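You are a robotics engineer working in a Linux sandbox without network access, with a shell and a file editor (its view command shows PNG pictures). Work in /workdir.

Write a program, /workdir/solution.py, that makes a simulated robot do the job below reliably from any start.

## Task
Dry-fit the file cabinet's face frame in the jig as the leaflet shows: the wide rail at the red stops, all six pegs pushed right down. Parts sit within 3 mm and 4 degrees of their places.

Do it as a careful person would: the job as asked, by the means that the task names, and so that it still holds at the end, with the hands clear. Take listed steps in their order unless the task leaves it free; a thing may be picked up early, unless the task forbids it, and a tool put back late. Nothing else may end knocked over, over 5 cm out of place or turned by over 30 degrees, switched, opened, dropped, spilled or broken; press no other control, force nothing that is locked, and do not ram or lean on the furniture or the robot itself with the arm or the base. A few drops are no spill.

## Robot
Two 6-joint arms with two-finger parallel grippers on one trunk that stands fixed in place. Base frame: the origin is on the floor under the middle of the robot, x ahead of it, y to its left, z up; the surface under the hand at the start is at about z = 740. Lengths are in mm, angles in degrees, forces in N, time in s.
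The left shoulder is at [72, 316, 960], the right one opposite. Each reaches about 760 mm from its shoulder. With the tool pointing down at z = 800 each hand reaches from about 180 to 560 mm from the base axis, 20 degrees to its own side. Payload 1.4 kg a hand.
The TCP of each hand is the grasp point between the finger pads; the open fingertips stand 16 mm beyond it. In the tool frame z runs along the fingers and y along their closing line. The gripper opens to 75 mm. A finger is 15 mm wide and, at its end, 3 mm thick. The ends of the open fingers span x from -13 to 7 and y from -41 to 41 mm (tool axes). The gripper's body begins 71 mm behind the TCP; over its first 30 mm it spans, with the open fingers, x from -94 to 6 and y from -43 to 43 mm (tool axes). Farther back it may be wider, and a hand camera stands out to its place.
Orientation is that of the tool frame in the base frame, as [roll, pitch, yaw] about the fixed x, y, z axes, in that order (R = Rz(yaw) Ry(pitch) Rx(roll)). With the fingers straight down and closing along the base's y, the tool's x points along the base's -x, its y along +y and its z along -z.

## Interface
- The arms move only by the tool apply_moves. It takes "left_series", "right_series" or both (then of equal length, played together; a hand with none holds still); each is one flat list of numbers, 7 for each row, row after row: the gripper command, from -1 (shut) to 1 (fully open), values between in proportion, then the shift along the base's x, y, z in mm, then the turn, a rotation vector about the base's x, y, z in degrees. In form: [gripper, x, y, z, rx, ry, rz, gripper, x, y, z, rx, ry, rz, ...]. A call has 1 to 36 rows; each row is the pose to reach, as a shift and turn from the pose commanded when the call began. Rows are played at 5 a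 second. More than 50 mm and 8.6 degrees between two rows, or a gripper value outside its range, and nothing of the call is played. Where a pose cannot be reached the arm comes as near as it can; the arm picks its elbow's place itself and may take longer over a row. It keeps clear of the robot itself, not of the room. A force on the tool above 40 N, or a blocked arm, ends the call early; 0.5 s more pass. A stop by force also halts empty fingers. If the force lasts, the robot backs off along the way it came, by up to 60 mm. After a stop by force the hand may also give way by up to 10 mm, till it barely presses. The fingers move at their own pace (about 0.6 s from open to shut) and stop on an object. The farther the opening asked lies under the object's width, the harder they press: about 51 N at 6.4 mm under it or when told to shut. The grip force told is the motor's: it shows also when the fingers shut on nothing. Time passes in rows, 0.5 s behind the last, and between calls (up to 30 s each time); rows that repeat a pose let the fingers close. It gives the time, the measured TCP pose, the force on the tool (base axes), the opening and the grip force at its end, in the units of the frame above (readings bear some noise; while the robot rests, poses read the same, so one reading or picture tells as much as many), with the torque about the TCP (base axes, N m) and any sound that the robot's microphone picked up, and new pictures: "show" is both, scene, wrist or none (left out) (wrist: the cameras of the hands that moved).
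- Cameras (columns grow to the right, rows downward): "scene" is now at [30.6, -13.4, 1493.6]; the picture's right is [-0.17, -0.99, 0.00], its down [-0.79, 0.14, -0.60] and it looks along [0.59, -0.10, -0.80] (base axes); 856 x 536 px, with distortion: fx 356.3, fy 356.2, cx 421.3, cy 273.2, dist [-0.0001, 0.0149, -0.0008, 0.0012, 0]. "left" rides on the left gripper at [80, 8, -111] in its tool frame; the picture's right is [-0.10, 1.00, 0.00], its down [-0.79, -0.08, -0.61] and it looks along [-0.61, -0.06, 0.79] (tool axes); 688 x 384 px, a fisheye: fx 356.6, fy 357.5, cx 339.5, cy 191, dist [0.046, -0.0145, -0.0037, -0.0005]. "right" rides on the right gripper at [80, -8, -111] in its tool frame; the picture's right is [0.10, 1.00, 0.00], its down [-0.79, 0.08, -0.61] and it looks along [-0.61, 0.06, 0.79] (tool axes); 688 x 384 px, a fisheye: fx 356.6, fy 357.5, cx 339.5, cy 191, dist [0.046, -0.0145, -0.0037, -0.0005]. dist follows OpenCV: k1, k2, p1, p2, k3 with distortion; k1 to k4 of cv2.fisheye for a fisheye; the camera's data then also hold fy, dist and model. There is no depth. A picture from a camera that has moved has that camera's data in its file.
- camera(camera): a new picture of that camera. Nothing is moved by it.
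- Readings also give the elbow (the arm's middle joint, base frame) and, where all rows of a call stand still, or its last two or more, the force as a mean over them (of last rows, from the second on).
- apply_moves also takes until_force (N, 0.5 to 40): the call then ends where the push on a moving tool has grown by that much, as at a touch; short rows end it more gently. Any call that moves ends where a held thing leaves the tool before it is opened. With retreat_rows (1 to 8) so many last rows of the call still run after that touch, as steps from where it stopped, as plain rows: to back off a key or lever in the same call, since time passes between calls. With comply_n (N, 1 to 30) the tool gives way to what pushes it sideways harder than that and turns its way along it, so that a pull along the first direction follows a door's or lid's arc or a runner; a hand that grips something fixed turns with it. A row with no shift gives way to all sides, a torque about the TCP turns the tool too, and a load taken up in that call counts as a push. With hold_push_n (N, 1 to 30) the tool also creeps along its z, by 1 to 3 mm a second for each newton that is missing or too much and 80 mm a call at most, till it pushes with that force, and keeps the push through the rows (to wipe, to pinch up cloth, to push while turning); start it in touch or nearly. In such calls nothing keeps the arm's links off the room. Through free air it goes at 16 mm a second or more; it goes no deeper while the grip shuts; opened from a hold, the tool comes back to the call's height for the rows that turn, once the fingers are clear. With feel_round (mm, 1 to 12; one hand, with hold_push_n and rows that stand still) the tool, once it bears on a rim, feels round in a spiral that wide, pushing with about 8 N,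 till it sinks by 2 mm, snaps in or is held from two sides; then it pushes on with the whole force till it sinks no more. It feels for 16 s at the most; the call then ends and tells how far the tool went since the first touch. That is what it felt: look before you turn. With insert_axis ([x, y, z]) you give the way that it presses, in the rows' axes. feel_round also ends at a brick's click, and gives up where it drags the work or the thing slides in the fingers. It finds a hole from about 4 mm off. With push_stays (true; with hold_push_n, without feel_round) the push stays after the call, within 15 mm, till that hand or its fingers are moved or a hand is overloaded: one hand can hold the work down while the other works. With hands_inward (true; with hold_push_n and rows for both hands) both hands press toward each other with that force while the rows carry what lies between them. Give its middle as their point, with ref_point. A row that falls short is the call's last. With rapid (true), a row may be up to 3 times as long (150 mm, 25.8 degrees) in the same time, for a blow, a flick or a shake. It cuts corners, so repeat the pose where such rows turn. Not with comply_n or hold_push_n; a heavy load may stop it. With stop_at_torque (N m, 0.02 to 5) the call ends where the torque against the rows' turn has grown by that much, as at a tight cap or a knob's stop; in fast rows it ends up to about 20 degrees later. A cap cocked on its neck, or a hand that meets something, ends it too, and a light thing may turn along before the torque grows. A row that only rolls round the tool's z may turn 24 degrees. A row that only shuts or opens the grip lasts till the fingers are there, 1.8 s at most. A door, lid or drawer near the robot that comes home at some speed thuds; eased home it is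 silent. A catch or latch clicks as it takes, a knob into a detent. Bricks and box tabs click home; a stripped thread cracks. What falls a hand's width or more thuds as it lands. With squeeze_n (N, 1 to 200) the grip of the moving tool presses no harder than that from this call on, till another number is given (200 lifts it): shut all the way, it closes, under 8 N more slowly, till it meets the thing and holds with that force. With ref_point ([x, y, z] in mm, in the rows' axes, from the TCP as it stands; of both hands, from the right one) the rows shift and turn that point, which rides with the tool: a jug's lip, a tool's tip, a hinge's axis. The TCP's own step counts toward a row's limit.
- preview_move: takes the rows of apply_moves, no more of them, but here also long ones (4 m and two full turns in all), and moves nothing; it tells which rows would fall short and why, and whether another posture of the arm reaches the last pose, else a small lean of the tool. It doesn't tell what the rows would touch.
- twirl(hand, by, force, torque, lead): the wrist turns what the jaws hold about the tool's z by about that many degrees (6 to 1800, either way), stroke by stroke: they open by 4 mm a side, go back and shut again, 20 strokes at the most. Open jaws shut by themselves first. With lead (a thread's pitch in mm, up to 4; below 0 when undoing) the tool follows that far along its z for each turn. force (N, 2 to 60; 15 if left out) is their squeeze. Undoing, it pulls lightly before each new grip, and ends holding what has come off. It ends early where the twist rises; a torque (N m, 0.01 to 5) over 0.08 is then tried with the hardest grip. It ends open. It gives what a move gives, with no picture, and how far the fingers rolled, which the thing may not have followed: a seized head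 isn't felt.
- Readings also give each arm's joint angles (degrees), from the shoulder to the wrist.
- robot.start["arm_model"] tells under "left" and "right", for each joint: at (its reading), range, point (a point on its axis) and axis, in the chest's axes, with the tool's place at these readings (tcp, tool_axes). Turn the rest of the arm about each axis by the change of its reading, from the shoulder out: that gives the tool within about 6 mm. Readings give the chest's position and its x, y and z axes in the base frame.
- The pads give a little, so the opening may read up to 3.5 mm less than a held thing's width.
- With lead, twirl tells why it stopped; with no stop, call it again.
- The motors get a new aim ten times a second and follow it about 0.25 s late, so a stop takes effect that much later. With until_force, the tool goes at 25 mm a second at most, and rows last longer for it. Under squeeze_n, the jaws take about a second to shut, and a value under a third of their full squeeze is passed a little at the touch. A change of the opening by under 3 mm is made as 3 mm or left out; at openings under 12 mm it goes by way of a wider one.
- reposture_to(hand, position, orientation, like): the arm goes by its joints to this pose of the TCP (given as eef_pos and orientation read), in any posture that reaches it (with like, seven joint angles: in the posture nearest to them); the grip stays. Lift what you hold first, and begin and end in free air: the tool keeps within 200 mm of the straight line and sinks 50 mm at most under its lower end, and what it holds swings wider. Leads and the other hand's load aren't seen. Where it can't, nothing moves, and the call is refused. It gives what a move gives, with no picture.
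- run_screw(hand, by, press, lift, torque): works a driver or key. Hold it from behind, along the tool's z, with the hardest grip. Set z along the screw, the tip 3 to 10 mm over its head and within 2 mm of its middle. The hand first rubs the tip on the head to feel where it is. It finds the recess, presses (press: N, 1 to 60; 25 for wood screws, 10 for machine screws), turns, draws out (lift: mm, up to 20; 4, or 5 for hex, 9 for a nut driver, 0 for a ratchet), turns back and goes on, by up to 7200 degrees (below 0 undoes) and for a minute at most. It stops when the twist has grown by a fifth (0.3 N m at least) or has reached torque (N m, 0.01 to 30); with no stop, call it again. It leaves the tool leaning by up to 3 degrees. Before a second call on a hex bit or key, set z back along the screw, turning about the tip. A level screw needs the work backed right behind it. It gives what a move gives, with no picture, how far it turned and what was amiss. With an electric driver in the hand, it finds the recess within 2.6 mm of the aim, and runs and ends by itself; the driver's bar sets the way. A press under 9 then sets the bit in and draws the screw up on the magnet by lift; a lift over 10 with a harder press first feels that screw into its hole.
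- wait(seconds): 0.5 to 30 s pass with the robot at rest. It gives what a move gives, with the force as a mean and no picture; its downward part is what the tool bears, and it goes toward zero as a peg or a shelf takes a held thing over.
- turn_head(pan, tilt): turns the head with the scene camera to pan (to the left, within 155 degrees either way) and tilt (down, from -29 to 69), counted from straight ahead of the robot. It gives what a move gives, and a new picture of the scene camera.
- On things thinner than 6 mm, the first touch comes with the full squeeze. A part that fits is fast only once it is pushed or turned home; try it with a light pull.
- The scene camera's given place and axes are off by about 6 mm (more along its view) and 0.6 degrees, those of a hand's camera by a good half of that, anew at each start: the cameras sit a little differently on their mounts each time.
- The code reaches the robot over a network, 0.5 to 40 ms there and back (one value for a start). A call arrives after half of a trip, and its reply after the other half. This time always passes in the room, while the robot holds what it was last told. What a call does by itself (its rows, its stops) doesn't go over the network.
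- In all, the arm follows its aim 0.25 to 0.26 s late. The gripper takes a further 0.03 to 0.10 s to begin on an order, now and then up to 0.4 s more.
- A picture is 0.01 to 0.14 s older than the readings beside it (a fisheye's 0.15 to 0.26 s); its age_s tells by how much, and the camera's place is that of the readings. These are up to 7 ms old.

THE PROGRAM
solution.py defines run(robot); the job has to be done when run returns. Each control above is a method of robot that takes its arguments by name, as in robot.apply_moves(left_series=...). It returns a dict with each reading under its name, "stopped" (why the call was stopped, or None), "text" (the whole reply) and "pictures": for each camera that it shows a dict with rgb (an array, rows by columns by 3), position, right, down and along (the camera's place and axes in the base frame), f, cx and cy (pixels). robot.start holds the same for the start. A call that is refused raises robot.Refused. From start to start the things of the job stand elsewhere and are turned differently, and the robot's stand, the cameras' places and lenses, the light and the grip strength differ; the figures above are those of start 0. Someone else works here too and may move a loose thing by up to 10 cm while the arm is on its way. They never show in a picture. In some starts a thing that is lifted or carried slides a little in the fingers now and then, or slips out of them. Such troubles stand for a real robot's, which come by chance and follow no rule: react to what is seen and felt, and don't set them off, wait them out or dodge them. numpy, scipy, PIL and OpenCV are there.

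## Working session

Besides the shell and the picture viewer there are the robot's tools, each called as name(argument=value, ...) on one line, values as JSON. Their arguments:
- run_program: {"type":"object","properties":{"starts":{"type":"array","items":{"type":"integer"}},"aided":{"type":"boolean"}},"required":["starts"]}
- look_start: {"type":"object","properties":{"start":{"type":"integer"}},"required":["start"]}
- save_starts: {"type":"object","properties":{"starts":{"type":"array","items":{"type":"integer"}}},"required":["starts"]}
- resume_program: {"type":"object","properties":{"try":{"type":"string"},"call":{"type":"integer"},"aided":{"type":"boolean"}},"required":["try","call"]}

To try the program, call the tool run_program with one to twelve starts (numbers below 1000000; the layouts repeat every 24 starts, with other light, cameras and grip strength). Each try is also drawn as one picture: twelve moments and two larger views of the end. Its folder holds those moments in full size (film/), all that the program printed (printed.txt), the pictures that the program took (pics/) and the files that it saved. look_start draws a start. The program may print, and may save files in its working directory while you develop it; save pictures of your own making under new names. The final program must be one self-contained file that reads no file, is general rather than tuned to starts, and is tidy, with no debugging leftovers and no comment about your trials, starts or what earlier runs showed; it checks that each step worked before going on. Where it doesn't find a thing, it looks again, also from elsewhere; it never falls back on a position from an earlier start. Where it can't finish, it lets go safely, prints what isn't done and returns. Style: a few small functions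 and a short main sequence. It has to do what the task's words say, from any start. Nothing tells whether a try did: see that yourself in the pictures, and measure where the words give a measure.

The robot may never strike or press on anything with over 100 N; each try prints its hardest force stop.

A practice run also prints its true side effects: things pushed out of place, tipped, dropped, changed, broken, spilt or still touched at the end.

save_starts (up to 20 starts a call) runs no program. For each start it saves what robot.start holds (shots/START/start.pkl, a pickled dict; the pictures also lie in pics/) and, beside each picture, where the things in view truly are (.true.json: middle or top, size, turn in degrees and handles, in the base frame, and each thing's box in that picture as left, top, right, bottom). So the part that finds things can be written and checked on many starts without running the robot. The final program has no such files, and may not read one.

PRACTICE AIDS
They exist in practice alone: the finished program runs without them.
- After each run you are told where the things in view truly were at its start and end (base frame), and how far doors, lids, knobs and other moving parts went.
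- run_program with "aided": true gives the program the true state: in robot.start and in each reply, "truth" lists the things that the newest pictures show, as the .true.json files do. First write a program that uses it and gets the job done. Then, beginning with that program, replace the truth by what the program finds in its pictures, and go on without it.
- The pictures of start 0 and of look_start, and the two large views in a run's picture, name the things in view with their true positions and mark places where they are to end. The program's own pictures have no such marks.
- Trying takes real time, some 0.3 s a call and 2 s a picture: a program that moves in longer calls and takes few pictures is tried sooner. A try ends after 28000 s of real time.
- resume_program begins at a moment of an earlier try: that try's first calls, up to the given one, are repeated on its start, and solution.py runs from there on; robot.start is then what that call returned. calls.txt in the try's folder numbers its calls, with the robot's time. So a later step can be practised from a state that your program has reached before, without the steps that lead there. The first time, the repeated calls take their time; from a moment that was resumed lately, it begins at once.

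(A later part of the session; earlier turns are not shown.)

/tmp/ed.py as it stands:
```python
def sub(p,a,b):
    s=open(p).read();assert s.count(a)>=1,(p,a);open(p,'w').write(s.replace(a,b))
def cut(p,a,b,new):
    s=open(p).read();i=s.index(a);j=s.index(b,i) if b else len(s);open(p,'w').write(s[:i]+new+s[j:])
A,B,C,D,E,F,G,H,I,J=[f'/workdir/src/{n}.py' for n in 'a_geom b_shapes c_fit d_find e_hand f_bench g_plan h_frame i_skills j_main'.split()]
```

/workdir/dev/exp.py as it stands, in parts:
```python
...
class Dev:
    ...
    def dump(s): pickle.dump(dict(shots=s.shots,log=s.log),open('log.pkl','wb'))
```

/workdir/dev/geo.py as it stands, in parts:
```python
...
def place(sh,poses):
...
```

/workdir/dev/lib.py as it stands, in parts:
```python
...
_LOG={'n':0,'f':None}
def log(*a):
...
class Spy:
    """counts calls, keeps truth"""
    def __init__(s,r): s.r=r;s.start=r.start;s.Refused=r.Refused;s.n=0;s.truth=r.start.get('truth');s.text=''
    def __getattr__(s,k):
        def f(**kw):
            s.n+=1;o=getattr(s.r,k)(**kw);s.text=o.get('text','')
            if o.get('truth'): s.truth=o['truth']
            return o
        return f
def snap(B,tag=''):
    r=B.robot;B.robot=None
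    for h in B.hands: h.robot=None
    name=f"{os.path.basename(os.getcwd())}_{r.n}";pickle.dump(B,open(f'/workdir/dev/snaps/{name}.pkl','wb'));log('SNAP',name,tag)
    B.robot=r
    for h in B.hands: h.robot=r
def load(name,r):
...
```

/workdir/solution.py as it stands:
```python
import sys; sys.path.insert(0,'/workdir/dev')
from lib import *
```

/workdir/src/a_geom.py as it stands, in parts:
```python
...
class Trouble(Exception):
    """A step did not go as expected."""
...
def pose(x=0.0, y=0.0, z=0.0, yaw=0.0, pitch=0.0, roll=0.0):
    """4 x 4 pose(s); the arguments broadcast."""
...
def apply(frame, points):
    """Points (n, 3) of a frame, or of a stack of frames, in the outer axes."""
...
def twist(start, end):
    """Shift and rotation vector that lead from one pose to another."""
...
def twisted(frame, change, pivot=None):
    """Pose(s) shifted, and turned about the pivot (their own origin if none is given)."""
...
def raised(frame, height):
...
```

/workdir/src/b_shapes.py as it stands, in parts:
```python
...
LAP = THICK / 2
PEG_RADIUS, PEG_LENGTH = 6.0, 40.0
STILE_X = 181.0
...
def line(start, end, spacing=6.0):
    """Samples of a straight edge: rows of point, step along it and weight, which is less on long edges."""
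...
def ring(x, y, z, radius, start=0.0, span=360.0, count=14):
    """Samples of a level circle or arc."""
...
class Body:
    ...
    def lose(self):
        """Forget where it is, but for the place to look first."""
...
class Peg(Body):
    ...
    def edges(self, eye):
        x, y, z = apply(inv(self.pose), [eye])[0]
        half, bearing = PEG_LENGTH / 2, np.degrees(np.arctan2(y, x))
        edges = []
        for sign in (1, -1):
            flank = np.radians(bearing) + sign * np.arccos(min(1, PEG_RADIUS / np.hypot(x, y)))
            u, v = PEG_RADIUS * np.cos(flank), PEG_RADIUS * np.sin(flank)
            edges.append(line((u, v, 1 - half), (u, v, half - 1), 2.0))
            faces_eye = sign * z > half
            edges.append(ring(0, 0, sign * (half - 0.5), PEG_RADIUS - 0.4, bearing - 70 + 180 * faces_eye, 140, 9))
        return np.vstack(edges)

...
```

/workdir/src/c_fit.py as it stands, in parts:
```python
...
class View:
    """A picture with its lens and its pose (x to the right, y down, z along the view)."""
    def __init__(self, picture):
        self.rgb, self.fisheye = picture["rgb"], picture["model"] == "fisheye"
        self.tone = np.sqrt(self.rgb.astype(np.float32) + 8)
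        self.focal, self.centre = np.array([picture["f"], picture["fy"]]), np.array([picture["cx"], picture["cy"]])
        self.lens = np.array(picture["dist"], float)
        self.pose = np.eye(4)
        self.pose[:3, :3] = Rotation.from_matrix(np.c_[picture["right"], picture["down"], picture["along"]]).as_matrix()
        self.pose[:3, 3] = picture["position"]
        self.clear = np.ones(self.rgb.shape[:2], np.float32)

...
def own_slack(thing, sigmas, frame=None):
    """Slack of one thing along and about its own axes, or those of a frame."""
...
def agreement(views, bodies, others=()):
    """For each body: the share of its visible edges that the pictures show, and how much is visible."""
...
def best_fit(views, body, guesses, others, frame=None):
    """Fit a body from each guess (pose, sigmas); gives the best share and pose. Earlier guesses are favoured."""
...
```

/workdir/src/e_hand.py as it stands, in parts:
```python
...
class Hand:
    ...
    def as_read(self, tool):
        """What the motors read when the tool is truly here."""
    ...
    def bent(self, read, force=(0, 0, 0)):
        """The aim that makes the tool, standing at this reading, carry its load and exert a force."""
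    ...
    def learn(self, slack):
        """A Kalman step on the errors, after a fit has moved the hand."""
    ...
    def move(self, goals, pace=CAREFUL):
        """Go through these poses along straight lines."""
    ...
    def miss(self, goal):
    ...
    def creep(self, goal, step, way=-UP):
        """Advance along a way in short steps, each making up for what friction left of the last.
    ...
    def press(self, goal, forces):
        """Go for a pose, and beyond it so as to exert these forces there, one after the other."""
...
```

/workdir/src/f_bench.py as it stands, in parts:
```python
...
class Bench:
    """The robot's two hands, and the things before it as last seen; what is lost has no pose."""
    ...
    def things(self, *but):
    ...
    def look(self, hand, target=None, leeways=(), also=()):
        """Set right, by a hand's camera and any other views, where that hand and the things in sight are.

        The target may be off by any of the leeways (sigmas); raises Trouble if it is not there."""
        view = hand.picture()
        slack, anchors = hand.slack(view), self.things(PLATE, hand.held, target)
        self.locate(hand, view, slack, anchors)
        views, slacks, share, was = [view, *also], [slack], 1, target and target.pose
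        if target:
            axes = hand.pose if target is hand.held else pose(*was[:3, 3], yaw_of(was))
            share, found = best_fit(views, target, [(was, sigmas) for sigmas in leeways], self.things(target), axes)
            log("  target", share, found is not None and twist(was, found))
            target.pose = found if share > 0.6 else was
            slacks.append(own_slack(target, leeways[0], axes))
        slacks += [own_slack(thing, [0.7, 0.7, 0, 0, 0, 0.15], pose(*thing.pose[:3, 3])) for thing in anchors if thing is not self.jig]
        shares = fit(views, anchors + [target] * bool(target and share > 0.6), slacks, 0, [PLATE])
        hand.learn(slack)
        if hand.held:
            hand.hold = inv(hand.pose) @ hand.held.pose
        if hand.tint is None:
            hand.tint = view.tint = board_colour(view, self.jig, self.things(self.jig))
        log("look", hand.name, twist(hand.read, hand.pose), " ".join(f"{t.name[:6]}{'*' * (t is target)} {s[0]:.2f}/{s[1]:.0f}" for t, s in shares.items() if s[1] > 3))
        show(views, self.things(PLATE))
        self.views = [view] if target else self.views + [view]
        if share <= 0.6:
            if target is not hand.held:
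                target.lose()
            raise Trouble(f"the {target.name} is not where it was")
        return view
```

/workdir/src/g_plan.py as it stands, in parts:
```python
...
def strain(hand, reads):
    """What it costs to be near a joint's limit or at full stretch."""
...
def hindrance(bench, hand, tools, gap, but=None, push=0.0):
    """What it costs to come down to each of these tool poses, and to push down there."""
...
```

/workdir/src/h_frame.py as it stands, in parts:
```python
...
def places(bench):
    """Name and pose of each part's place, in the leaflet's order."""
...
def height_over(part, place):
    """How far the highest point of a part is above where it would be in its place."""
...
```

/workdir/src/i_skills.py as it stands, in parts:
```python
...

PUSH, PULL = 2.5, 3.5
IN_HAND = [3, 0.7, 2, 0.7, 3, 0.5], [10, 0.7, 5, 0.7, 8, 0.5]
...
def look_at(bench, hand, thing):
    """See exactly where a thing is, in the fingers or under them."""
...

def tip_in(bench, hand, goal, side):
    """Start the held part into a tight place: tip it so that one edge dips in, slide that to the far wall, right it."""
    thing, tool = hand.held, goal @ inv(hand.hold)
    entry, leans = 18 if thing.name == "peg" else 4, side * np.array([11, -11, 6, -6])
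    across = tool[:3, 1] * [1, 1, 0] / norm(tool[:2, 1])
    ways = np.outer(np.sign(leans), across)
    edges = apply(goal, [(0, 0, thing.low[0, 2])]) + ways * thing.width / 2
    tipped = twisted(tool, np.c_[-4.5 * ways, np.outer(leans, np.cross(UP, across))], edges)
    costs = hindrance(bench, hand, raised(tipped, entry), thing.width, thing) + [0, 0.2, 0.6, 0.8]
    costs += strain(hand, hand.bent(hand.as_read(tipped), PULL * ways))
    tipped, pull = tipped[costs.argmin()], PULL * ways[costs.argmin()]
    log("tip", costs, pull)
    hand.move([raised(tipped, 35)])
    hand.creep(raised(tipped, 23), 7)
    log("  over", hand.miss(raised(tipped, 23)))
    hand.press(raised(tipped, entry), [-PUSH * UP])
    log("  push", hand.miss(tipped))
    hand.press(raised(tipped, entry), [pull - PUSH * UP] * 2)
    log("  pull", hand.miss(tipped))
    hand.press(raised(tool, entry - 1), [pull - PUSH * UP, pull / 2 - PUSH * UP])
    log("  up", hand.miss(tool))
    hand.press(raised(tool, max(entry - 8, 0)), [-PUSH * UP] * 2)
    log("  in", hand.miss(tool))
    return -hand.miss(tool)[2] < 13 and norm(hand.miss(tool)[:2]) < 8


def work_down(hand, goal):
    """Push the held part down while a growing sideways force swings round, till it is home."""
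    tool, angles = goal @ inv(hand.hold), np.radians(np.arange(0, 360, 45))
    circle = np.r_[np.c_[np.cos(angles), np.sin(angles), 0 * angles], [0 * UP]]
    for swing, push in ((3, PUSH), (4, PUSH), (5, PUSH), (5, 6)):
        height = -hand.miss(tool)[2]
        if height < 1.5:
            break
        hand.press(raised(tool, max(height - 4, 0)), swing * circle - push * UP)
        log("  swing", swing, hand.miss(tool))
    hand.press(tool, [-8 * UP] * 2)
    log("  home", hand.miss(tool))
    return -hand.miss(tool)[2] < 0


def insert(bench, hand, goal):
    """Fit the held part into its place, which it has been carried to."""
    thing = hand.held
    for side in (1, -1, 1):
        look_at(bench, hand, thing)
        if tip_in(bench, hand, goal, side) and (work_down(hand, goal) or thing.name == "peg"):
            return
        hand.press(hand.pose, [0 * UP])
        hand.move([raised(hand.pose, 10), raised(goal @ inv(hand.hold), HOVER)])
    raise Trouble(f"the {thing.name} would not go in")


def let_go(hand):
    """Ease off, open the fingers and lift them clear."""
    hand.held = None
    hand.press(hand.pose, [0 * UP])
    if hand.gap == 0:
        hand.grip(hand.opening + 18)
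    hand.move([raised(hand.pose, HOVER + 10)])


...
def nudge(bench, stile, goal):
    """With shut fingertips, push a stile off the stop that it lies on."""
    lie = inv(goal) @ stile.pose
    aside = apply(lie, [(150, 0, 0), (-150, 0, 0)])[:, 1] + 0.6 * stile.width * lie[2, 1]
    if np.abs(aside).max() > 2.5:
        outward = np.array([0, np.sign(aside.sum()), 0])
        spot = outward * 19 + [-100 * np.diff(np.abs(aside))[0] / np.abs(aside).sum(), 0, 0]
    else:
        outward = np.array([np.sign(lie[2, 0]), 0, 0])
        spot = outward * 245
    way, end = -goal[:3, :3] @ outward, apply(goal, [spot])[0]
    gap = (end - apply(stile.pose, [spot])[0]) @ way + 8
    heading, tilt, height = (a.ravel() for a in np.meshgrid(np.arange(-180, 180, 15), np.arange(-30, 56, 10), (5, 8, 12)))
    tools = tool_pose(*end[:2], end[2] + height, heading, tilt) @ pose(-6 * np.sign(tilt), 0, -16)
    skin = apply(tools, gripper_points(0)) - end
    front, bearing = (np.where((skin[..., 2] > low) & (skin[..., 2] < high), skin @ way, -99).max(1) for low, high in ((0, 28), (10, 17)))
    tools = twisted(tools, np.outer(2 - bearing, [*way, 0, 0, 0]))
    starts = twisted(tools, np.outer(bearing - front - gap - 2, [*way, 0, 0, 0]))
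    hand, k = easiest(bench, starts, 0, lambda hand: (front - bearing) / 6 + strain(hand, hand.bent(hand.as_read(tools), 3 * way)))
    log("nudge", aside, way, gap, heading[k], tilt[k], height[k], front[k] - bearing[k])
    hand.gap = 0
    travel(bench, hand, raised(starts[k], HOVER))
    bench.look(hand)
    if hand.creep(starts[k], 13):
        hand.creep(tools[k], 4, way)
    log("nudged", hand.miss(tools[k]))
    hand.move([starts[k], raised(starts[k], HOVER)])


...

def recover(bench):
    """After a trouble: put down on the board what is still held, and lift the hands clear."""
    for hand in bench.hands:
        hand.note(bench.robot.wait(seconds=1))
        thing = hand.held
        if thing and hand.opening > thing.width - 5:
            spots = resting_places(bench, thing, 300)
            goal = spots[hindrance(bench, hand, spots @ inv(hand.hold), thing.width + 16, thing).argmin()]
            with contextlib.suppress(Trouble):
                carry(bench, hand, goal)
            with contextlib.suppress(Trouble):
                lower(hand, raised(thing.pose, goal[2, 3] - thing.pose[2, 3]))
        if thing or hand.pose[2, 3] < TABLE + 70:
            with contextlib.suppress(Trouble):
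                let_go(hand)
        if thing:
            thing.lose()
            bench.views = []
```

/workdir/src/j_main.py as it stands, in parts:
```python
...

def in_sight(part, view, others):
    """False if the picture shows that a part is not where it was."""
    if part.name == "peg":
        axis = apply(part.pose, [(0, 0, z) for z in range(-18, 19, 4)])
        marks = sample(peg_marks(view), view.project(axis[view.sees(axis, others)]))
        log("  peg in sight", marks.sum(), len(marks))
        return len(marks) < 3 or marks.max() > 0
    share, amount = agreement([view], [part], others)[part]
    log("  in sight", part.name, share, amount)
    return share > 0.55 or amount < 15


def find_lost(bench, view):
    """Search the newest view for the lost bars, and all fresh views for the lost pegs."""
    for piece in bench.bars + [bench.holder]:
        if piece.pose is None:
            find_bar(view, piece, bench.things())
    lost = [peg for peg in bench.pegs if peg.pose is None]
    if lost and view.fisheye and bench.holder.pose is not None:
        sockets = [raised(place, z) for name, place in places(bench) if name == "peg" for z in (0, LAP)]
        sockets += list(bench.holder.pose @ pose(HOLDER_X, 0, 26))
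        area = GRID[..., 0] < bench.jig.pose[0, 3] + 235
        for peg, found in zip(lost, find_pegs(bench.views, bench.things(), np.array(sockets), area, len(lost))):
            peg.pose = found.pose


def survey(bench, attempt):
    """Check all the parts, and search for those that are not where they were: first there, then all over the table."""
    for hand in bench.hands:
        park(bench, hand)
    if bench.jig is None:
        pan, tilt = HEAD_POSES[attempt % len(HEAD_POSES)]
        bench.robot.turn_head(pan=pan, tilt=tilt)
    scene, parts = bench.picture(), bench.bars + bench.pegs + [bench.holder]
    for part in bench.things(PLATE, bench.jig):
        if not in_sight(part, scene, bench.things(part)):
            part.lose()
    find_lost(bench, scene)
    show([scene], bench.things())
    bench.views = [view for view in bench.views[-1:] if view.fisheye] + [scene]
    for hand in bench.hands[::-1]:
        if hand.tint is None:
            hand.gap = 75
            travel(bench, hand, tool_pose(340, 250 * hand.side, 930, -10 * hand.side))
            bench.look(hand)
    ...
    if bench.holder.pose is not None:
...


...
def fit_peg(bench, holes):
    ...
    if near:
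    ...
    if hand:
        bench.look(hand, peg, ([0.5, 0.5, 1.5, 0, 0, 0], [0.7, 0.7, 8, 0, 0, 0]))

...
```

View /workdir/v/a.png

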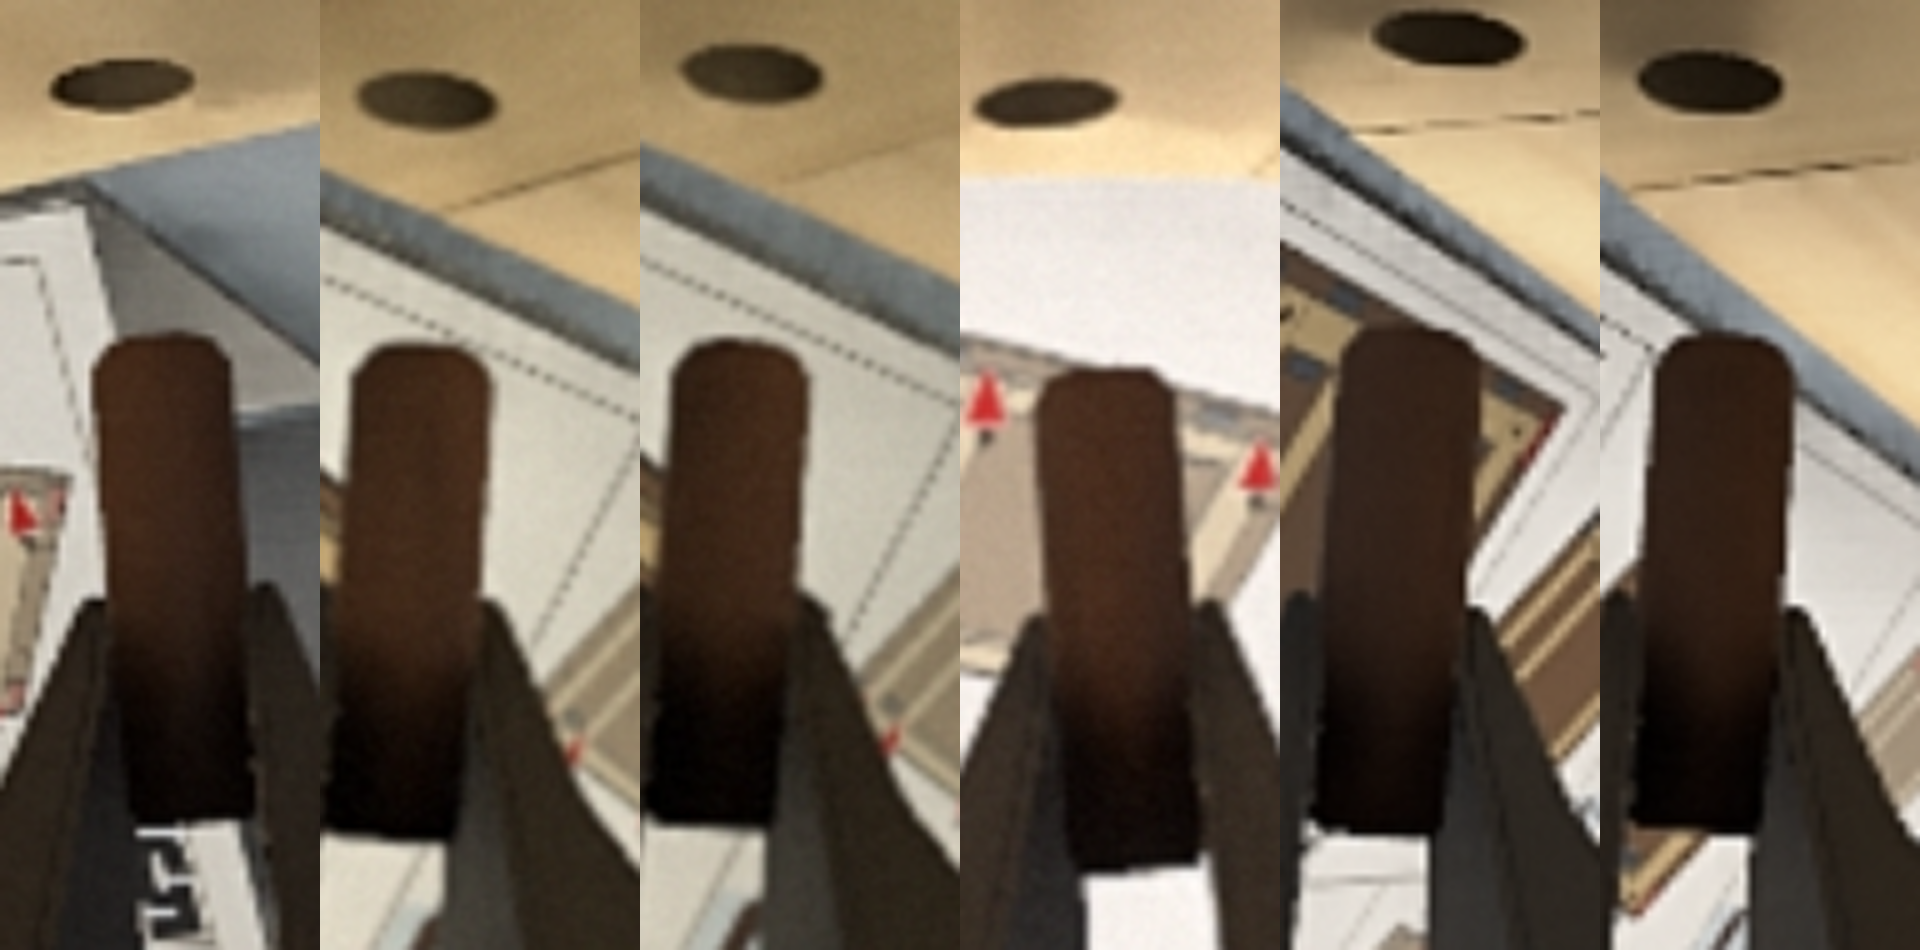

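```bash
cd /workdir; rm -f dev/snaps/*; python - <<'E'
exec(open('/tmp/ed.py').read())
sub(B,'PEG_RADIUS, PEG_LENGTH = 6.0, 40.0','PEG_RADIUS, PEG_LENGTH, CHAMFER = 6.0, 40.0, 2.0')
cut(B,'''            edges.append(line((u, v, 1 - half)''','''        return np.vstack(edges)''','''            edges.append(line((u, v, CHAMFER - half), (u, v, half - CHAMFER), 2.0))
            start = bearing - 63 + 180 * (sign * z > half)
            face, rim = (ring(0, 0, sign * (half - cut), PEG_RADIUS - CHAMFER + cut, start, 126, 9) for cut in (0, CHAMFER))
            outermost = np.abs(face[:, :2] @ (x, y)) / (PEG_RADIUS - CHAMFER) > abs(sign * z - half)
            edges.append(np.where(outermost[:, None], face, rim) * [1, 1, 1, 2, 2, 2, 1])
''')
sub(C,'''        self.tone = np.sqrt(self.rgb.astype(np.float32) + 8)
''','''        self.tone = self.rgb.astype(np.float32) + 8
        self.tone /= 2 * np.sqrt(cv2.GaussianBlur(self.tone, (0, 0), 12))
''')
cut(F,'''            share, found = best_fit(views, target''','''        hand.learn(slack)''','''            near = views if target is hand.held else [view]
            share, found = best_fit(near, target, [(was, sigmas) for sigmas in leeways], self.things(target), axes)
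            log("  target", share, found is not None and twist(was, found))
            target.pose = found if share > 0.6 else was
            slacks.append(own_slack(target, leeways[0], axes))
        slacks += [own_slack(thing, [0.7, 0.7, 0, 0, 0, 0.15], pose(*thing.pose[:3, 3])) for thing in anchors if thing is not self.jig]
        shares = fit(views, anchors + [target] * bool(target and share > 0.6), slacks, 0, [PLATE])
''')
sub(I,'''        hand.creep(tools[k], 4, way)''','''        hand.creep(tools[k], 4, way)''')
sub(I,'np.outer(2 - bearing, [*way, 0, 0, 0])','np.outer(5 - bearing, [*way, 0, 0, 0])')
sub(I,'bearing - front - gap - 2,','bearing - front - gap - 5,')
sub(I,'PUSH, PULL = 2.5, 3.5','PUSH = 2.5')
cut(I,'def tip_in(','def work_down','''def tip_in(bench, hand, goal, side):
    """Start the held part into a tight place: tip it so that one edge dips in, slide that to the far wall, right it."""
    thing, tool = hand.held, goal @ inv(hand.hold)
    entry, push, pull = (17, 4, 2.8) if thing.name == "peg" else (4, PUSH, 3.5)
    leans, across = side * np.array([10, -10, 5, -5]), tool[:3, 1] * [1, 1, 0] / norm(tool[:2, 1])
    ways = np.outer(np.sign(leans), across)
    edges = apply(goal, [(0, 0, thing.low[0, 2])]) + ways * thing.width / 2
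    tipped = twisted(tool, np.c_[-ways * min(thing.width / 4, 5), np.outer(leans, np.cross(UP, across))], edges)
    costs = hindrance(bench, hand, raised(tipped, entry), thing.width, thing) + [0, 0.2, 0.6, 0.8]
    costs += strain(hand, hand.bent(hand.as_read(tipped), pull * ways))
    tipped, push, pull = tipped[costs.argmin()], -push * UP, pull * ways[costs.argmin()]
    log("tip", costs, pull)
    hand.move([raised(tipped, 35)])
    hand.creep(raised(tipped, 23), 7)
    log("  over", hand.miss(raised(tipped, 23)))
    hand.press(raised(tipped, entry), [push])
    log("  push", hand.miss(tipped))
    hand.press(raised(tipped, entry), [push + pull] * 2)
    log("  pull", hand.miss(tipped))
    hand.press(raised(tool, entry - 1), [push + pull, push + pull / 2])
    log("  up", hand.miss(tool))
    hand.press(raised(tool, max(entry - 8, 0)), [push] * 2)
    log("  in", hand.miss(tool))
    return -hand.miss(tool)[2] < 12 and norm(hand.miss(tool)[:2]) < 8


''')
cut(I,'def insert(','def let_go','''def insert(bench, hand, goal):
    """Fit the held part into its place. A peg's distance from the camera is the least sure, so further tries vary that."""
    thing = hand.held
    for side, offset in ((1, 0), (-1, 3), (1, -3), (-1, 0)):
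        look_at(bench, hand, thing)
        aim = pose(*np.cross(UP, hand.pose[:3, 1]) * offset * (thing.name == "peg")) @ goal
        if tip_in(bench, hand, aim, side) and (work_down(hand, aim) or thing.name == "peg"):
            return
        hand.press(hand.pose, [0 * UP])
        hand.move([raised(hand.pose, 10), raised(goal @ inv(hand.hold), HOVER)])
    raise Trouble(f"the {thing.name} would not go in")


''')
sub(I,'''def recover(bench):''','''def examine_peg(bench, hand, peg):
    """See how deep a peg sits in the hole under the hand."""
    view = bench.look(hand)
    hole = min((place for name, place in places(bench) if name == "peg"), key=lambda place: norm(place[:, 3] - peg.pose[:, 3]))
    guesses = [(raised(hole, height), [0.7, 0.7, 1.5, 1, 1, 0]) for height in (0, LAP, THICK)]
    share, peg.pose = best_fit([view], peg, guesses, bench.things(peg))
    log("examine peg", share, peg.pose is not None and twist(hole, peg.pose))
    if share < 0.5:
        peg.pose = hole
        peg.lose()
        raise Trouble("the peg is not in its hole")
    if height_over(peg, hole) < 5:
        peg.pose = hole


def recover(bench):''')
sub(J,'''        bench.look(hand, peg, ([0.5, 0.5, 1.5, 0, 0, 0], [0.7, 0.7, 8, 0, 0, 0]))''','''        examine_peg(bench, hand, peg)''')
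cut(J,'def in_sight','def find_lost','')
cut(J,'''    for part in bench.things(PLATE, bench.jig):''','''    find_lost(bench, scene)''','''    for piece in bench.things(PLATE, bench.jig, *bench.pegs):
        share, amount = agreement([scene], [piece], bench.things(piece))[piece]
        log("  in sight", piece.name, share, amount)
        if share < 0.5 and amount > 15:
            piece.lose()
''')
sub(J,'''        area = GRID[..., 0] < bench.jig.pose[0, 3] + 235
''','''        area = (np.abs(GRID - bench.jig.pose[:2, 3] + [12, 0]) < [247, 640]).all(2)
''')
E
python - <<'E'
s=open('/workdir/dev/lib.py').read()
s=s.replace("""            if o.get('truth'): s.truth=o['truth']
""","""            if o.get('truth'): s.truth=o['truth']
            if k in('wait','camera'): s.last[k]=o
""").replace("s.text=''\n","s.text='';s.last={}\n",1)
s=s.replace("def snap(B,tag=''):\n","def snap(B,tag=''):\n    if not SNAP: return\n")
s+='''SNAP=False;DUMP=True
def _pack(im): return cv2.imencode('.png',im)[1]
_vi=View.__init__
def _vinit(s,p): _vi(s,p);s.src={k:v for k,v in p.items() if k!='rgb'}
View.__init__=_vinit
View.__getstate__=lambda s:dict(src=s.src,rgb=_pack(s.rgb),clear=_pack(s.clear.astype(np.uint8)),pose=s.pose,tint=getattr(s,'tint',None))
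def _vset(s,d):
    s.__init__(dict(d['src'],rgb=cv2.imdecode(d['rgb'],1)));s.clear=cv2.imdecode(d['clear'],0).astype(np.float32);s.pose=d['pose'];s.tint=d['tint']
View.__setstate__=_vset
_look=Bench.look
def _dlook(B,hand,target=None,leeways=(),also=()):
    if not(DUMP and '/runs/' in os.getcwd()): return _look(B,hand,target,leeways,also)
    r=B.robot;keep=B.views,[h.sight for h in B.hands];B.robot=None;B.views=[]
    for h in B.hands: h.robot=h.sight=None
    st=pickle.dumps((B,hand,target,leeways,also));B.robot=r;B.views=keep[0]
    for h,v in zip(B.hands,keep[1]): h.robot=r;h.sight=v
    try: return _look(B,hand,target,leeways,also)
    finally:
        c=r.last['camera'];p=dict(c['pictures'][hand.name]);p['rgb']=_pack(p['rgb']);w={k:v for k,v in r.last['wait'].items() if k.startswith(hand.name)}
        pickle.dump((st,w,p,c.get('truth')),open(f"look{_LOG['n']:03d}.pkl",'wb'))
Bench.look=_dlook
class Replay:
    def __init__(s,w,p): s.w=w;s.p=dict(p,rgb=cv2.imdecode(p['rgb'],1));s.truth=None
    def wait(s,seconds): return s.w
    def camera(s,camera): return {'pictures':{camera:s.p}}
def relook(f):
    st,w,p,T=pickle.load(open(f,'rb'));B,hand,target,leeways,also=pickle.loads(st);B.robot=hand.robot=Replay(w,p)
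    return B,hand,target,leeways,also,T
'''
open('/workdir/dev/lib.py','w').write(s)
E
cat > /tmp/sum <<'E'
#!/bin/bash
# summary of runs
for d in "$@"; do echo "== $d: $(tail -1 $d/calls.txt | cut -d' ' -f1-3) tips $(grep -c ^tip $d/log.txt) nudges $(grep -c '^nudge ' $d/log.txt) plans $(grep -c ^plan $d/log.txt) | $(tail -1 $d/printed.txt | cut -c1-80)"; grep -E "^TROUBLE" $d/log.txt | cut -c9-150; done
E
chmod +x /tmp/sum; python -c "exec(open('solution.py').read())"
```

```text
(no output)
```

run_program(starts=[13,5,3,16], aided=true)

```text
start 13: the program ran to its end; ended at 858 s after 512 calls; force stops 0; side effects: none; picture: runs/020_start13/film.png
truly, at the start (base frame, mm): maple stile middle [583.0, 431.0, 750.0], turned -2.0 degrees; maple stile middle [543.0, -205.0, 750.0], turned -1.0 degrees; wide maple rail middle [445.0, 524.0, 749.0], turned -88.0 degrees; narrow maple rail middle [506.0, -283.0, 749.0], turned -87.0 degrees; narrow maple rail middle [472.0, -374.0, 749.0], turned -84.0 degrees; walnut peg middle [251.0, 665.0, 760.0], turned 171.0 degrees; walnut peg middle [387.0, 605.0, 766.0], turned -90.0 degrees; walnut peg middle [429.0, 605.0, 766.0], turned -90.0 degrees; walnut peg middle [471.0, 605.0, 766.0], turned -90.0 degrees; walnut peg middle [513.0, 605.0, 766.0], turned -90.0 degrees; walnut peg middle [555.0, 605.0, 766.0], turned -90.0 degrees; thin back panel middle [505.0, -680.0, 791.0], turned 0.0 degrees; plywood partition middle [425.0, -740.0, 794.0], turned -90.0 degrees
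truly, at the end (base frame, mm): maple stile middle [301.0, 120.0, 762.0], turned -90.0 degrees; maple stile middle [663.0, 120.0, 762.0], turned -90.0 degrees; wide maple rail middle [482.0, 328.0, 761.0], turned -90.0 degrees; narrow maple rail middle [482.0, 19.0, 761.0], turned -90.0 degrees; narrow maple rail middle [481.0, -94.0, 761.0], turned -90.0 degrees; walnut peg middle [663.0, -94.0, 772.0], turned 81.0 degrees; walnut peg middle [301.0, 19.0, 772.0], turned 32.0 degrees; walnut peg middle [301.0, 328.0, 772.0], turned -34.0 degrees; walnut peg middle [664.0, 328.0, 772.0], turned -91.0 degrees; walnut peg middle [663.0, 19.0, 772.0], turned -159.0 degrees; walnut peg middle [300.0, -94.0, 772.0], turned 152.0 degrees; plywood partition middle [425.0, -740.0, 794.0], turned -90.0 degrees; right grooved side middle [425.0, -800.0, 794.0], turned -90.0 degrees
The face frame is fitted and pegged.

start 5: the program ran to its end; ended at 1194 s after 688 calls; force stops 0; side effects: none; picture: runs/020_start5/film.png
truly, at the start (base frame, mm): maple stile middle [403.0, 243.0, 750.0], turned 3.0 degrees; maple stile middle [384.0, -399.0, 750.0], turned -2.0 degrees; wide maple rail middle [453.0, 327.0, 749.0], turned -92.0 degrees; narrow maple rail middle [370.0, -468.0, 749.0], turned -92.0 degrees; narrow maple rail middle [413.0, -584.0, 749.0], turned 85.0 degrees; walnut peg middle [176.0, 455.0, 760.0], turned 1.0 degrees; walnut peg middle [240.0, 472.0, 760.0], turned -79.0 degrees; walnut peg middle [329.0, 405.0, 766.0], turned -90.0 degrees; walnut peg middle [371.0, 405.0, 766.0], turned -90.0 degrees; walnut peg middle [413.0, 405.0, 766.0], turned -90.0 degrees; walnut peg middle [455.0, 405.0, 766.0], turned -90.0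 degrees
truly, at the end (base frame, mm): maple stile middle [201.0, -80.0, 762.0], turned -90.0 degrees; maple stile middle [563.0, -80.0, 762.0], turned -90.0 degrees; wide maple rail middle [381.0, 128.0, 761.0], turned -90.0 degrees; narrow maple rail middle [382.0, -180.0, 761.0], turned -90.0 degrees; narrow maple rail middle [382.0, -294.0, 761.0], turned 90.0 degrees; walnut peg middle [563.0, -180.0, 772.0], turned 165.0 degrees; walnut peg middle [562.0, -294.0, 772.0], turned 102.0 degrees; walnut peg middle [200.0, -180.0, 772.0], turned -51.0 degrees; walnut peg middle [201.0, 128.0, 772.0], turned -122.0 degrees; walnut peg middle [562.0, 128.0, 772.0], turned -91.0 degrees; walnut peg middle [200.0, -294.0, 772.0], turned 169.0 degrees
Starting over with a new look: no hand can move the stile from where it is
Starting over with a new look: something is in the way to the stile
Starting over with a new look: the peg is not where it was
Starting over with a new look: the peg is not where it was
Starting over with a new look: the peg is not where it was
The face frame is fitted and pegged.

start 3: the program ran to its end; ended at 1220 s after 694 calls; force stops 0; side effects: none; picture: runs/020_start3/film.png
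truly, at the start (base frame, mm): maple stile middle [507.0, 292.0, 750.0], turned 3.0 degrees; maple stile middle [463.0, -356.0, 750.0], turned 0.0 degrees; wide maple rail middle [426.0, 378.0, 749.0], turned -91.0 degrees; narrow maple rail middle [369.0, -425.0, 749.0], turned -93.0 degrees; narrow maple rail middle [436.0, -540.0, 749.0], turned -92.0 degrees; walnut peg middle [326.0, 512.0, 760.0], turned -44.0 degrees; walnut peg middle [287.0, 455.0, 766.0], turned -90.0 degrees; walnut peg middle [329.0, 455.0, 766.0], turned -90.0 degrees; walnut peg middle [371.0, 455.0, 766.0], turned -90.0 degrees; walnut peg middle [413.0, 455.0, 766.0], turned -90.0 degrees; walnut peg middle [455.0, 455.0, 766.0], turned -90.0 degrees
truly, at the end (base frame, mm): maple stile middle [201.0, -30.0, 762.0], turned -90.0 degrees; maple stile middle [563.0, -30.0, 762.0], turned -90.0 degrees; wide maple rail middle [382.0, 178.0, 761.0], turned -90.0 degrees; narrow maple rail middle [382.0, -131.0, 761.0], turned -90.0 degrees; narrow maple rail middle [381.0, -244.0, 761.0], turned -90.0 degrees; walnut peg middle [562.0, -244.0, 772.0], turned 141.0 degrees; walnut peg middle [562.0, -131.0, 772.0], turned -11.0 degrees; walnut peg middle [201.0, 178.0, 772.0], turned -116.0 degrees; walnut peg middle [201.0, -131.0, 772.0], turned 148.0 degrees; walnut peg middle [201.0, -245.0, 772.0], turned 170.0 degrees; walnut peg middle [562.0, 178.0, 772.0], turned 50.0 degrees
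Starting over with a new look: no hand can move the stile from where it is
Starting over with a new look: the peg is not where it was
Starting over with a new look: the peg is not where it was
Starting over with a new look: the peg is not where it was
Starting over with a new look: the peg is not where it was
Starting over with a new look: the peg is not where it was
The face frame is fitted and pegged.

start 16: the program ran to its end; ended at 1005 s after 586 calls; force stops 0; side effects: none; picture: runs/020_start16/film.png
truly, at the start (base frame, mm): maple stile middle [671.0, 225.0, 750.0], turned 178.0 degrees; maple stile middle [546.0, -407.0, 750.0], turned 2.0 degrees; wide maple rail middle [446.0, 328.0, 749.0], turned -95.0 degrees; narrow maple rail middle [443.0, -507.0, 749.0], turned -95.0 degrees; narrow maple rail middle [502.0, -594.0, 749.0], turned 88.0 degrees; walnut peg middle [289.0, 444.0, 760.0], turned 154.0 degrees; walnut peg middle [466.0, 461.0, 760.0], turned 7.0 degrees; walnut peg middle [429.0, 405.0, 766.0], turned -90.0 degrees; walnut peg middle [471.0, 405.0, 766.0], turned -90.0 degrees; walnut peg middle [513.0, 405.0, 766.0], turned -90.0 degrees; walnut peg middle [555.0, 405.0, 766.0], turned -90.0 degrees
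truly, at the end (base frame, mm): maple stile middle [301.0, -80.0, 762.0], turned -90.0 degrees; maple stile middle [663.0, -80.0, 762.0], turned -90.0 degrees; wide maple rail middle [482.0, 128.0, 761.0], turned -90.0 degrees; narrow maple rail middle [482.0, -181.0, 761.0], turned -90.0 degrees; narrow maple rail middle [482.0, -294.0, 761.0], turned 90.0 degrees; walnut peg middle [662.0, -294.0, 772.0], turned 91.0 degrees; walnut peg middle [663.0, -181.0, 772.0], turned 127.0 degrees; walnut peg middle [301.0, -181.0, 772.0], turned -110.0 degrees; walnut peg middle [663.0, 128.0, 772.0], turned -141.0 degrees; walnut peg middle [301.0, 128.0, 772.0], turned 0.0 degrees; walnut peg middle [300.0, -294.0, 772.0], turned -112.0 degrees
The face frame is fitted and pegged.
```

```bash
cd /workdir; /tmp/sum runs/020*; ls -la --time-style=full-iso runs/020*/log.txt runs/020*/o001_0.jpg | awk '{print $7,$9}'
```

```text
== runs/020_start13: 512 858.2 s tips 12 nudges 1 plans 14 | The face frame is fitted and pegged.
== runs/020_start16: 586 1005.0 s tips 12 nudges 1 plans 17 | The face frame is fitted and pegged.
== runs/020_start3: 694 1220.2 s tips 12 nudges 5 plans 22 | The face frame is fitted and pegged.
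no hand can move the stile from where it is call 102
the peg is not where it was call 508
the peg is not where it was call 521
the peg is not where it was call 558
the peg is not where it was call 572
the peg is not where it was call 684
== runs/020_start5: 688 1193.5 s tips 9 nudges 8 plans 19 | The face frame is fitted and pegged.
no hand can move the stile from where it is call 120
something is in the way to the stile call 248
the peg is not where it was call 524
the peg is not where it was call 541
the peg is not where it was call 559
09:22:03.700711623 runs/020_start13/log.txt
09:11:27.558322774 runs/020_start13/o001_0.jpg
09:23:06.348714266 runs/020_start16/log.txt
09:11:28.172684818 runs/020_start16/o001_0.jpg
09:24:43.484718363 runs/020_start3/log.txt
09:11:24.436684660 runs/020_start3/o001_0.jpg
09:24:08.756716898 runs/020_start5/log.txt
09:11:27.664684796 runs/020_start5/o001_0.jpg
```

```bash
cd /workdir; ls; wc -l src/*.py dev/*.py; cat dev/stub.py; cat dev/lib.py; cat /tmp/sum; cat /tmp/lg; cat /tmp/ed.py
```

```text
dev
pics
runs
shots
solution.py
src
start0
v
  117 src/a_geom.py
  166 src/b_shapes.py
  204 src/c_fit.py
  182 src/d_find.py
  130 src/e_hand.py
   75 src/f_bench.py
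  161 src/g_plan.py
   50 src/h_frame.py
  236 src/i_skills.py
  115 src/j_main.py
   52 dev/ba.py
   41 dev/ba2.py
   21 dev/cam.py
   27 dev/exp.py
   67 dev/geo.py
   41 dev/kin.py
   99 dev/lib.py
   19 dev/mont.py
   11 dev/sheet.py
    2 dev/stub.py
 1816 total
import sys; sys.path.insert(0,'/workdir/dev')
from lib import *
import glob,pickle,sys,time,os
for f in sorted(glob.glob('/workdir/src/[a-z]_*.py')): exec(compile(open(f).read(),f,'exec'))
np.set_printoptions(precision=2,suppress=True,linewidth=170)
def save(n,im): cv2.imwrite('/workdir/v/'+n+'.png',im[:,:,::-1] if im.ndim==3 else im)
def overlay(view,bodies,sc=1.,shade=True):
    im=view.rgb.copy()
    if shade: im=(im*(1,1,1)+(1-view.clear[...,None])*(0,0,50)).clip(0,255).astype(np.uint8)
    im=cv2.resize(im,None,fx=sc,fy=sc,interpolation=cv2.INTER_CUBIC)
    for b in bodies:
        P=apply(b.pose,b.edges(view.pose[:3,3])[:,:3]);P=P[view.sees(P,bodies)]
        for u in view.project(P): cv2.circle(im,tuple(np.int32(((u+.5)*sc-.5)*16)),10,(0,255,0),-1,cv2.LINE_AA,4)
    return im
def grid(ims,cols,size=None):
    size=size or ims[0].shape[1::-1];ims=[i if i.shape[1::-1]==tuple(size) else cv2.resize(i,size,interpolation=cv2.INTER_AREA) for i in ims]
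    while len(ims)%cols: ims.append(ims[0]*0)
    return np.vstack([np.hstack(ims[i:i+cols]) for i in range(0,len(ims),cols)])
def shots(run): return pickle.load(open(run+'/log.pkl','rb'))['shots']
def read_pose(r,h): return pose(*r[h+'_eef_pos'],*r[h+'_orientation'][::-1])
def tbodies(truth):
    out=[]
    for t in truth:
        x,y,z=t['centre'];n=t['name']
        if 'maple stile' in n: b=make_stile();b.pose=pose(x,y,740 if z<753 else z-9.5,t['yaw'])
        elif 'maple rail' in n: b=make_rail(n.replace('maple ',''),t['size'][0]);b.pose=pose(x,y,740 if z<753 else z-9.5,t['yaw']+90)
        elif 'walnut peg' in n: b=Peg(pose(x,y,z,t['yaw'],t['tilt']))
        else: continue
        out.append(b)
    return out
def tworld(st):
    import json
    T=json.load(open(f'/workdir/shots/{st%24}/pics/000_scene.true.json'))
    T=T['things'] if isinstance(T,dict) else T
    pg=np.array([t['centre'] for t in T if 'walnut peg' in t['name'] and t['centre'][2]==766])
    y=pg[0,1];jx=[x for x in(382,432,482) if abs((pg[0,0]-(x-32)+105+21)%42-21)<2][0]
    H=make_holder();H.pose=pose(jx-32,y,740);J=make_jig();J.pose=pose(jx,y-485,TABLE+BOARD)
    return J,H
_LOG={'n':0,'f':None}
def log(*a):
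    if _LOG['f'] is None: _LOG['f']=open('log.txt','w') if '/runs/' in os.getcwd() else sys.stdout
    import re
    print(re.sub(r'\[ +','[',re.sub(' +',' ',' '.join(str(np.round(x,2) if isinstance(x,(float,np.floating)) else x) for x in a))),file=_LOG['f'],flush=True)
def show(views,things):
    _LOG['n']+=1;log('   pic',_LOG['n'])
    if '/runs/' in os.getcwd():
        for k,v in enumerate(views): cv2.imwrite(f"o{_LOG['n']:03d}_{k}.jpg",overlay(v,things,1.5)[:,:,::-1])
class Spy:
    """counts calls, keeps truth"""
    def __init__(s,r): s.r=r;s.start=r.start;s.Refused=r.Refused;s.n=0;s.truth=r.start.get('truth');s.text='';s.last={}
    def __getattr__(s,k):
        def f(**kw):
            s.n+=1;o=getattr(s.r,k)(**kw);s.text=o.get('text','')
            if o.get('truth'): s.truth=o['truth']
            if k in('wait','camera'): s.last[k]=o
            return o
        return f
def snap(B,tag=''):
    if not SNAP: return
    r=B.robot;B.robot=None
    for h in B.hands: h.robot=None
    name=f"{os.path.basename(os.getcwd())}_{r.n}";pickle.dump(B,open(f'/workdir/dev/snaps/{name}.pkl','wb'));log('SNAP',name,tag)
    B.robot=r
    for h in B.hands: h.robot=r
def load(name,r):
    B=pickle.load(open(f'/workdir/dev/snaps/{name}.pkl','rb'));B.robot=r;r.n=int(name.split('_')[-1])
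    for h in B.hands: h.robot=r
    return B
def tcmp(B,th):
    if not B.robot.truth: return
    B.robot.camera(camera='scene')
    T=[t for t in B.robot.truth if th.name.split()[-1] in t['name']];c=apply(th.pose,[(0,0,0 if th.name=='peg' else 9.5)])[0];t=min(T,key=lambda t:norm(t['centre']-c))
    log('TRUTH',t['centre'],t['yaw'],t['tilt'],t['foot_top_z'],'est',c,yaw_of(th.pose),'jig',B.jig.pose[:2,3])
SNAP=False;DUMP=True
def _pack(im): return cv2.imencode('.png',im)[1]
_vi=View.__init__
def _vinit(s,p): _vi(s,p);s.src={k:v for k,v in p.items() if k!='rgb'}
View.__init__=_vinit
View.__getstate__=lambda s:dict(src=s.src,rgb=_pack(s.rgb),clear=_pack(s.clear.astype(np.uint8)),pose=s.pose,tint=getattr(s,'tint',None))
def _vset(s,d):
    s.__init__(dict(d['src'],rgb=cv2.imdecode(d['rgb'],1)));s.clear=cv2.imdecode(d['clear'],0).astype(np.float32);s.pose=d['pose'];s.tint=d['tint']
View.__setstate__=_vset
_look=Bench.look
def _dlook(B,hand,target=None,leeways=(),also=()):
    if not(DUMP and '/runs/' in os.getcwd()): return _look(B,hand,target,leeways,also)
    r=B.robot;keep=B.views,[h.sight for h in B.hands];B.robot=None;B.views=[]
    for h in B.hands: h.robot=h.sight=None
    st=pickle.dumps((B,hand,target,leeways,also));B.robot=r;B.views=keep[0]
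    for h,v in zip(B.hands,keep[1]): h.robot=r;h.sight=v
    try: return _look(B,hand,target,leeways,also)
    finally:
        c=r.last['camera'];p=dict(c['pictures'][hand.name]);p['rgb']=_pack(p['rgb']);w={k:v for k,v in r.last['wait'].items() if k.startswith(hand.name)}
        pickle.dump((st,w,p,c.get('truth')),open(f"look{_LOG['n']:03d}.pkl",'wb'))
Bench.look=_dlook
class Replay:
    def __init__(s,w,p): s.w=w;s.p=dict(p,rgb=cv2.imdecode(p['rgb'],1));s.truth=None
    def wait(s,seconds): return s.w
    def camera(s,camera): return {'pictures':{camera:s.p}}
def relook(f):
    st,w,p,T=pickle.load(open(f,'rb'));B,hand,target,leeways,also=pickle.loads(st);B.robot=hand.robot=Replay(w,p)
    return B,hand,target,leeways,also,T
#!/bin/bash
# summary of runs
for d in "$@"; do echo "== $d: $(tail -1 $d/calls.txt | cut -d' ' -f1-3) tips $(grep -c ^tip $d/log.txt) nudges $(grep -c '^nudge ' $d/log.txt) plans $(grep -c ^plan $d/log.txt) | $(tail -1 $d/printed.txt | cut -c1-80)"; grep -E "^TROUBLE" $d/log.txt | cut -c9-150; done
#!/bin/bash
# compact log: hide motion lines
grep -v -E "^(l|r) [0-9]+ lag|^route|^ pic" "$@" | cut -c1-150
def sub(p,a,b):
    s=open(p).read();assert s.count(a)>=1,(p,a);open(p,'w').write(s.replace(a,b))
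def cut(p,a,b,new):
    s=open(p).read();i=s.index(a);j=s.index(b,i) if b else len(s);open(p,'w').write(s[:i]+new+s[j:])
A,B,C,D,E,F,G,H,I,J=[f'/workdir/src/{n}.py' for n in 'a_geom b_shapes c_fit d_find e_hand f_bench g_plan h_frame i_skills j_main'.split()]
```

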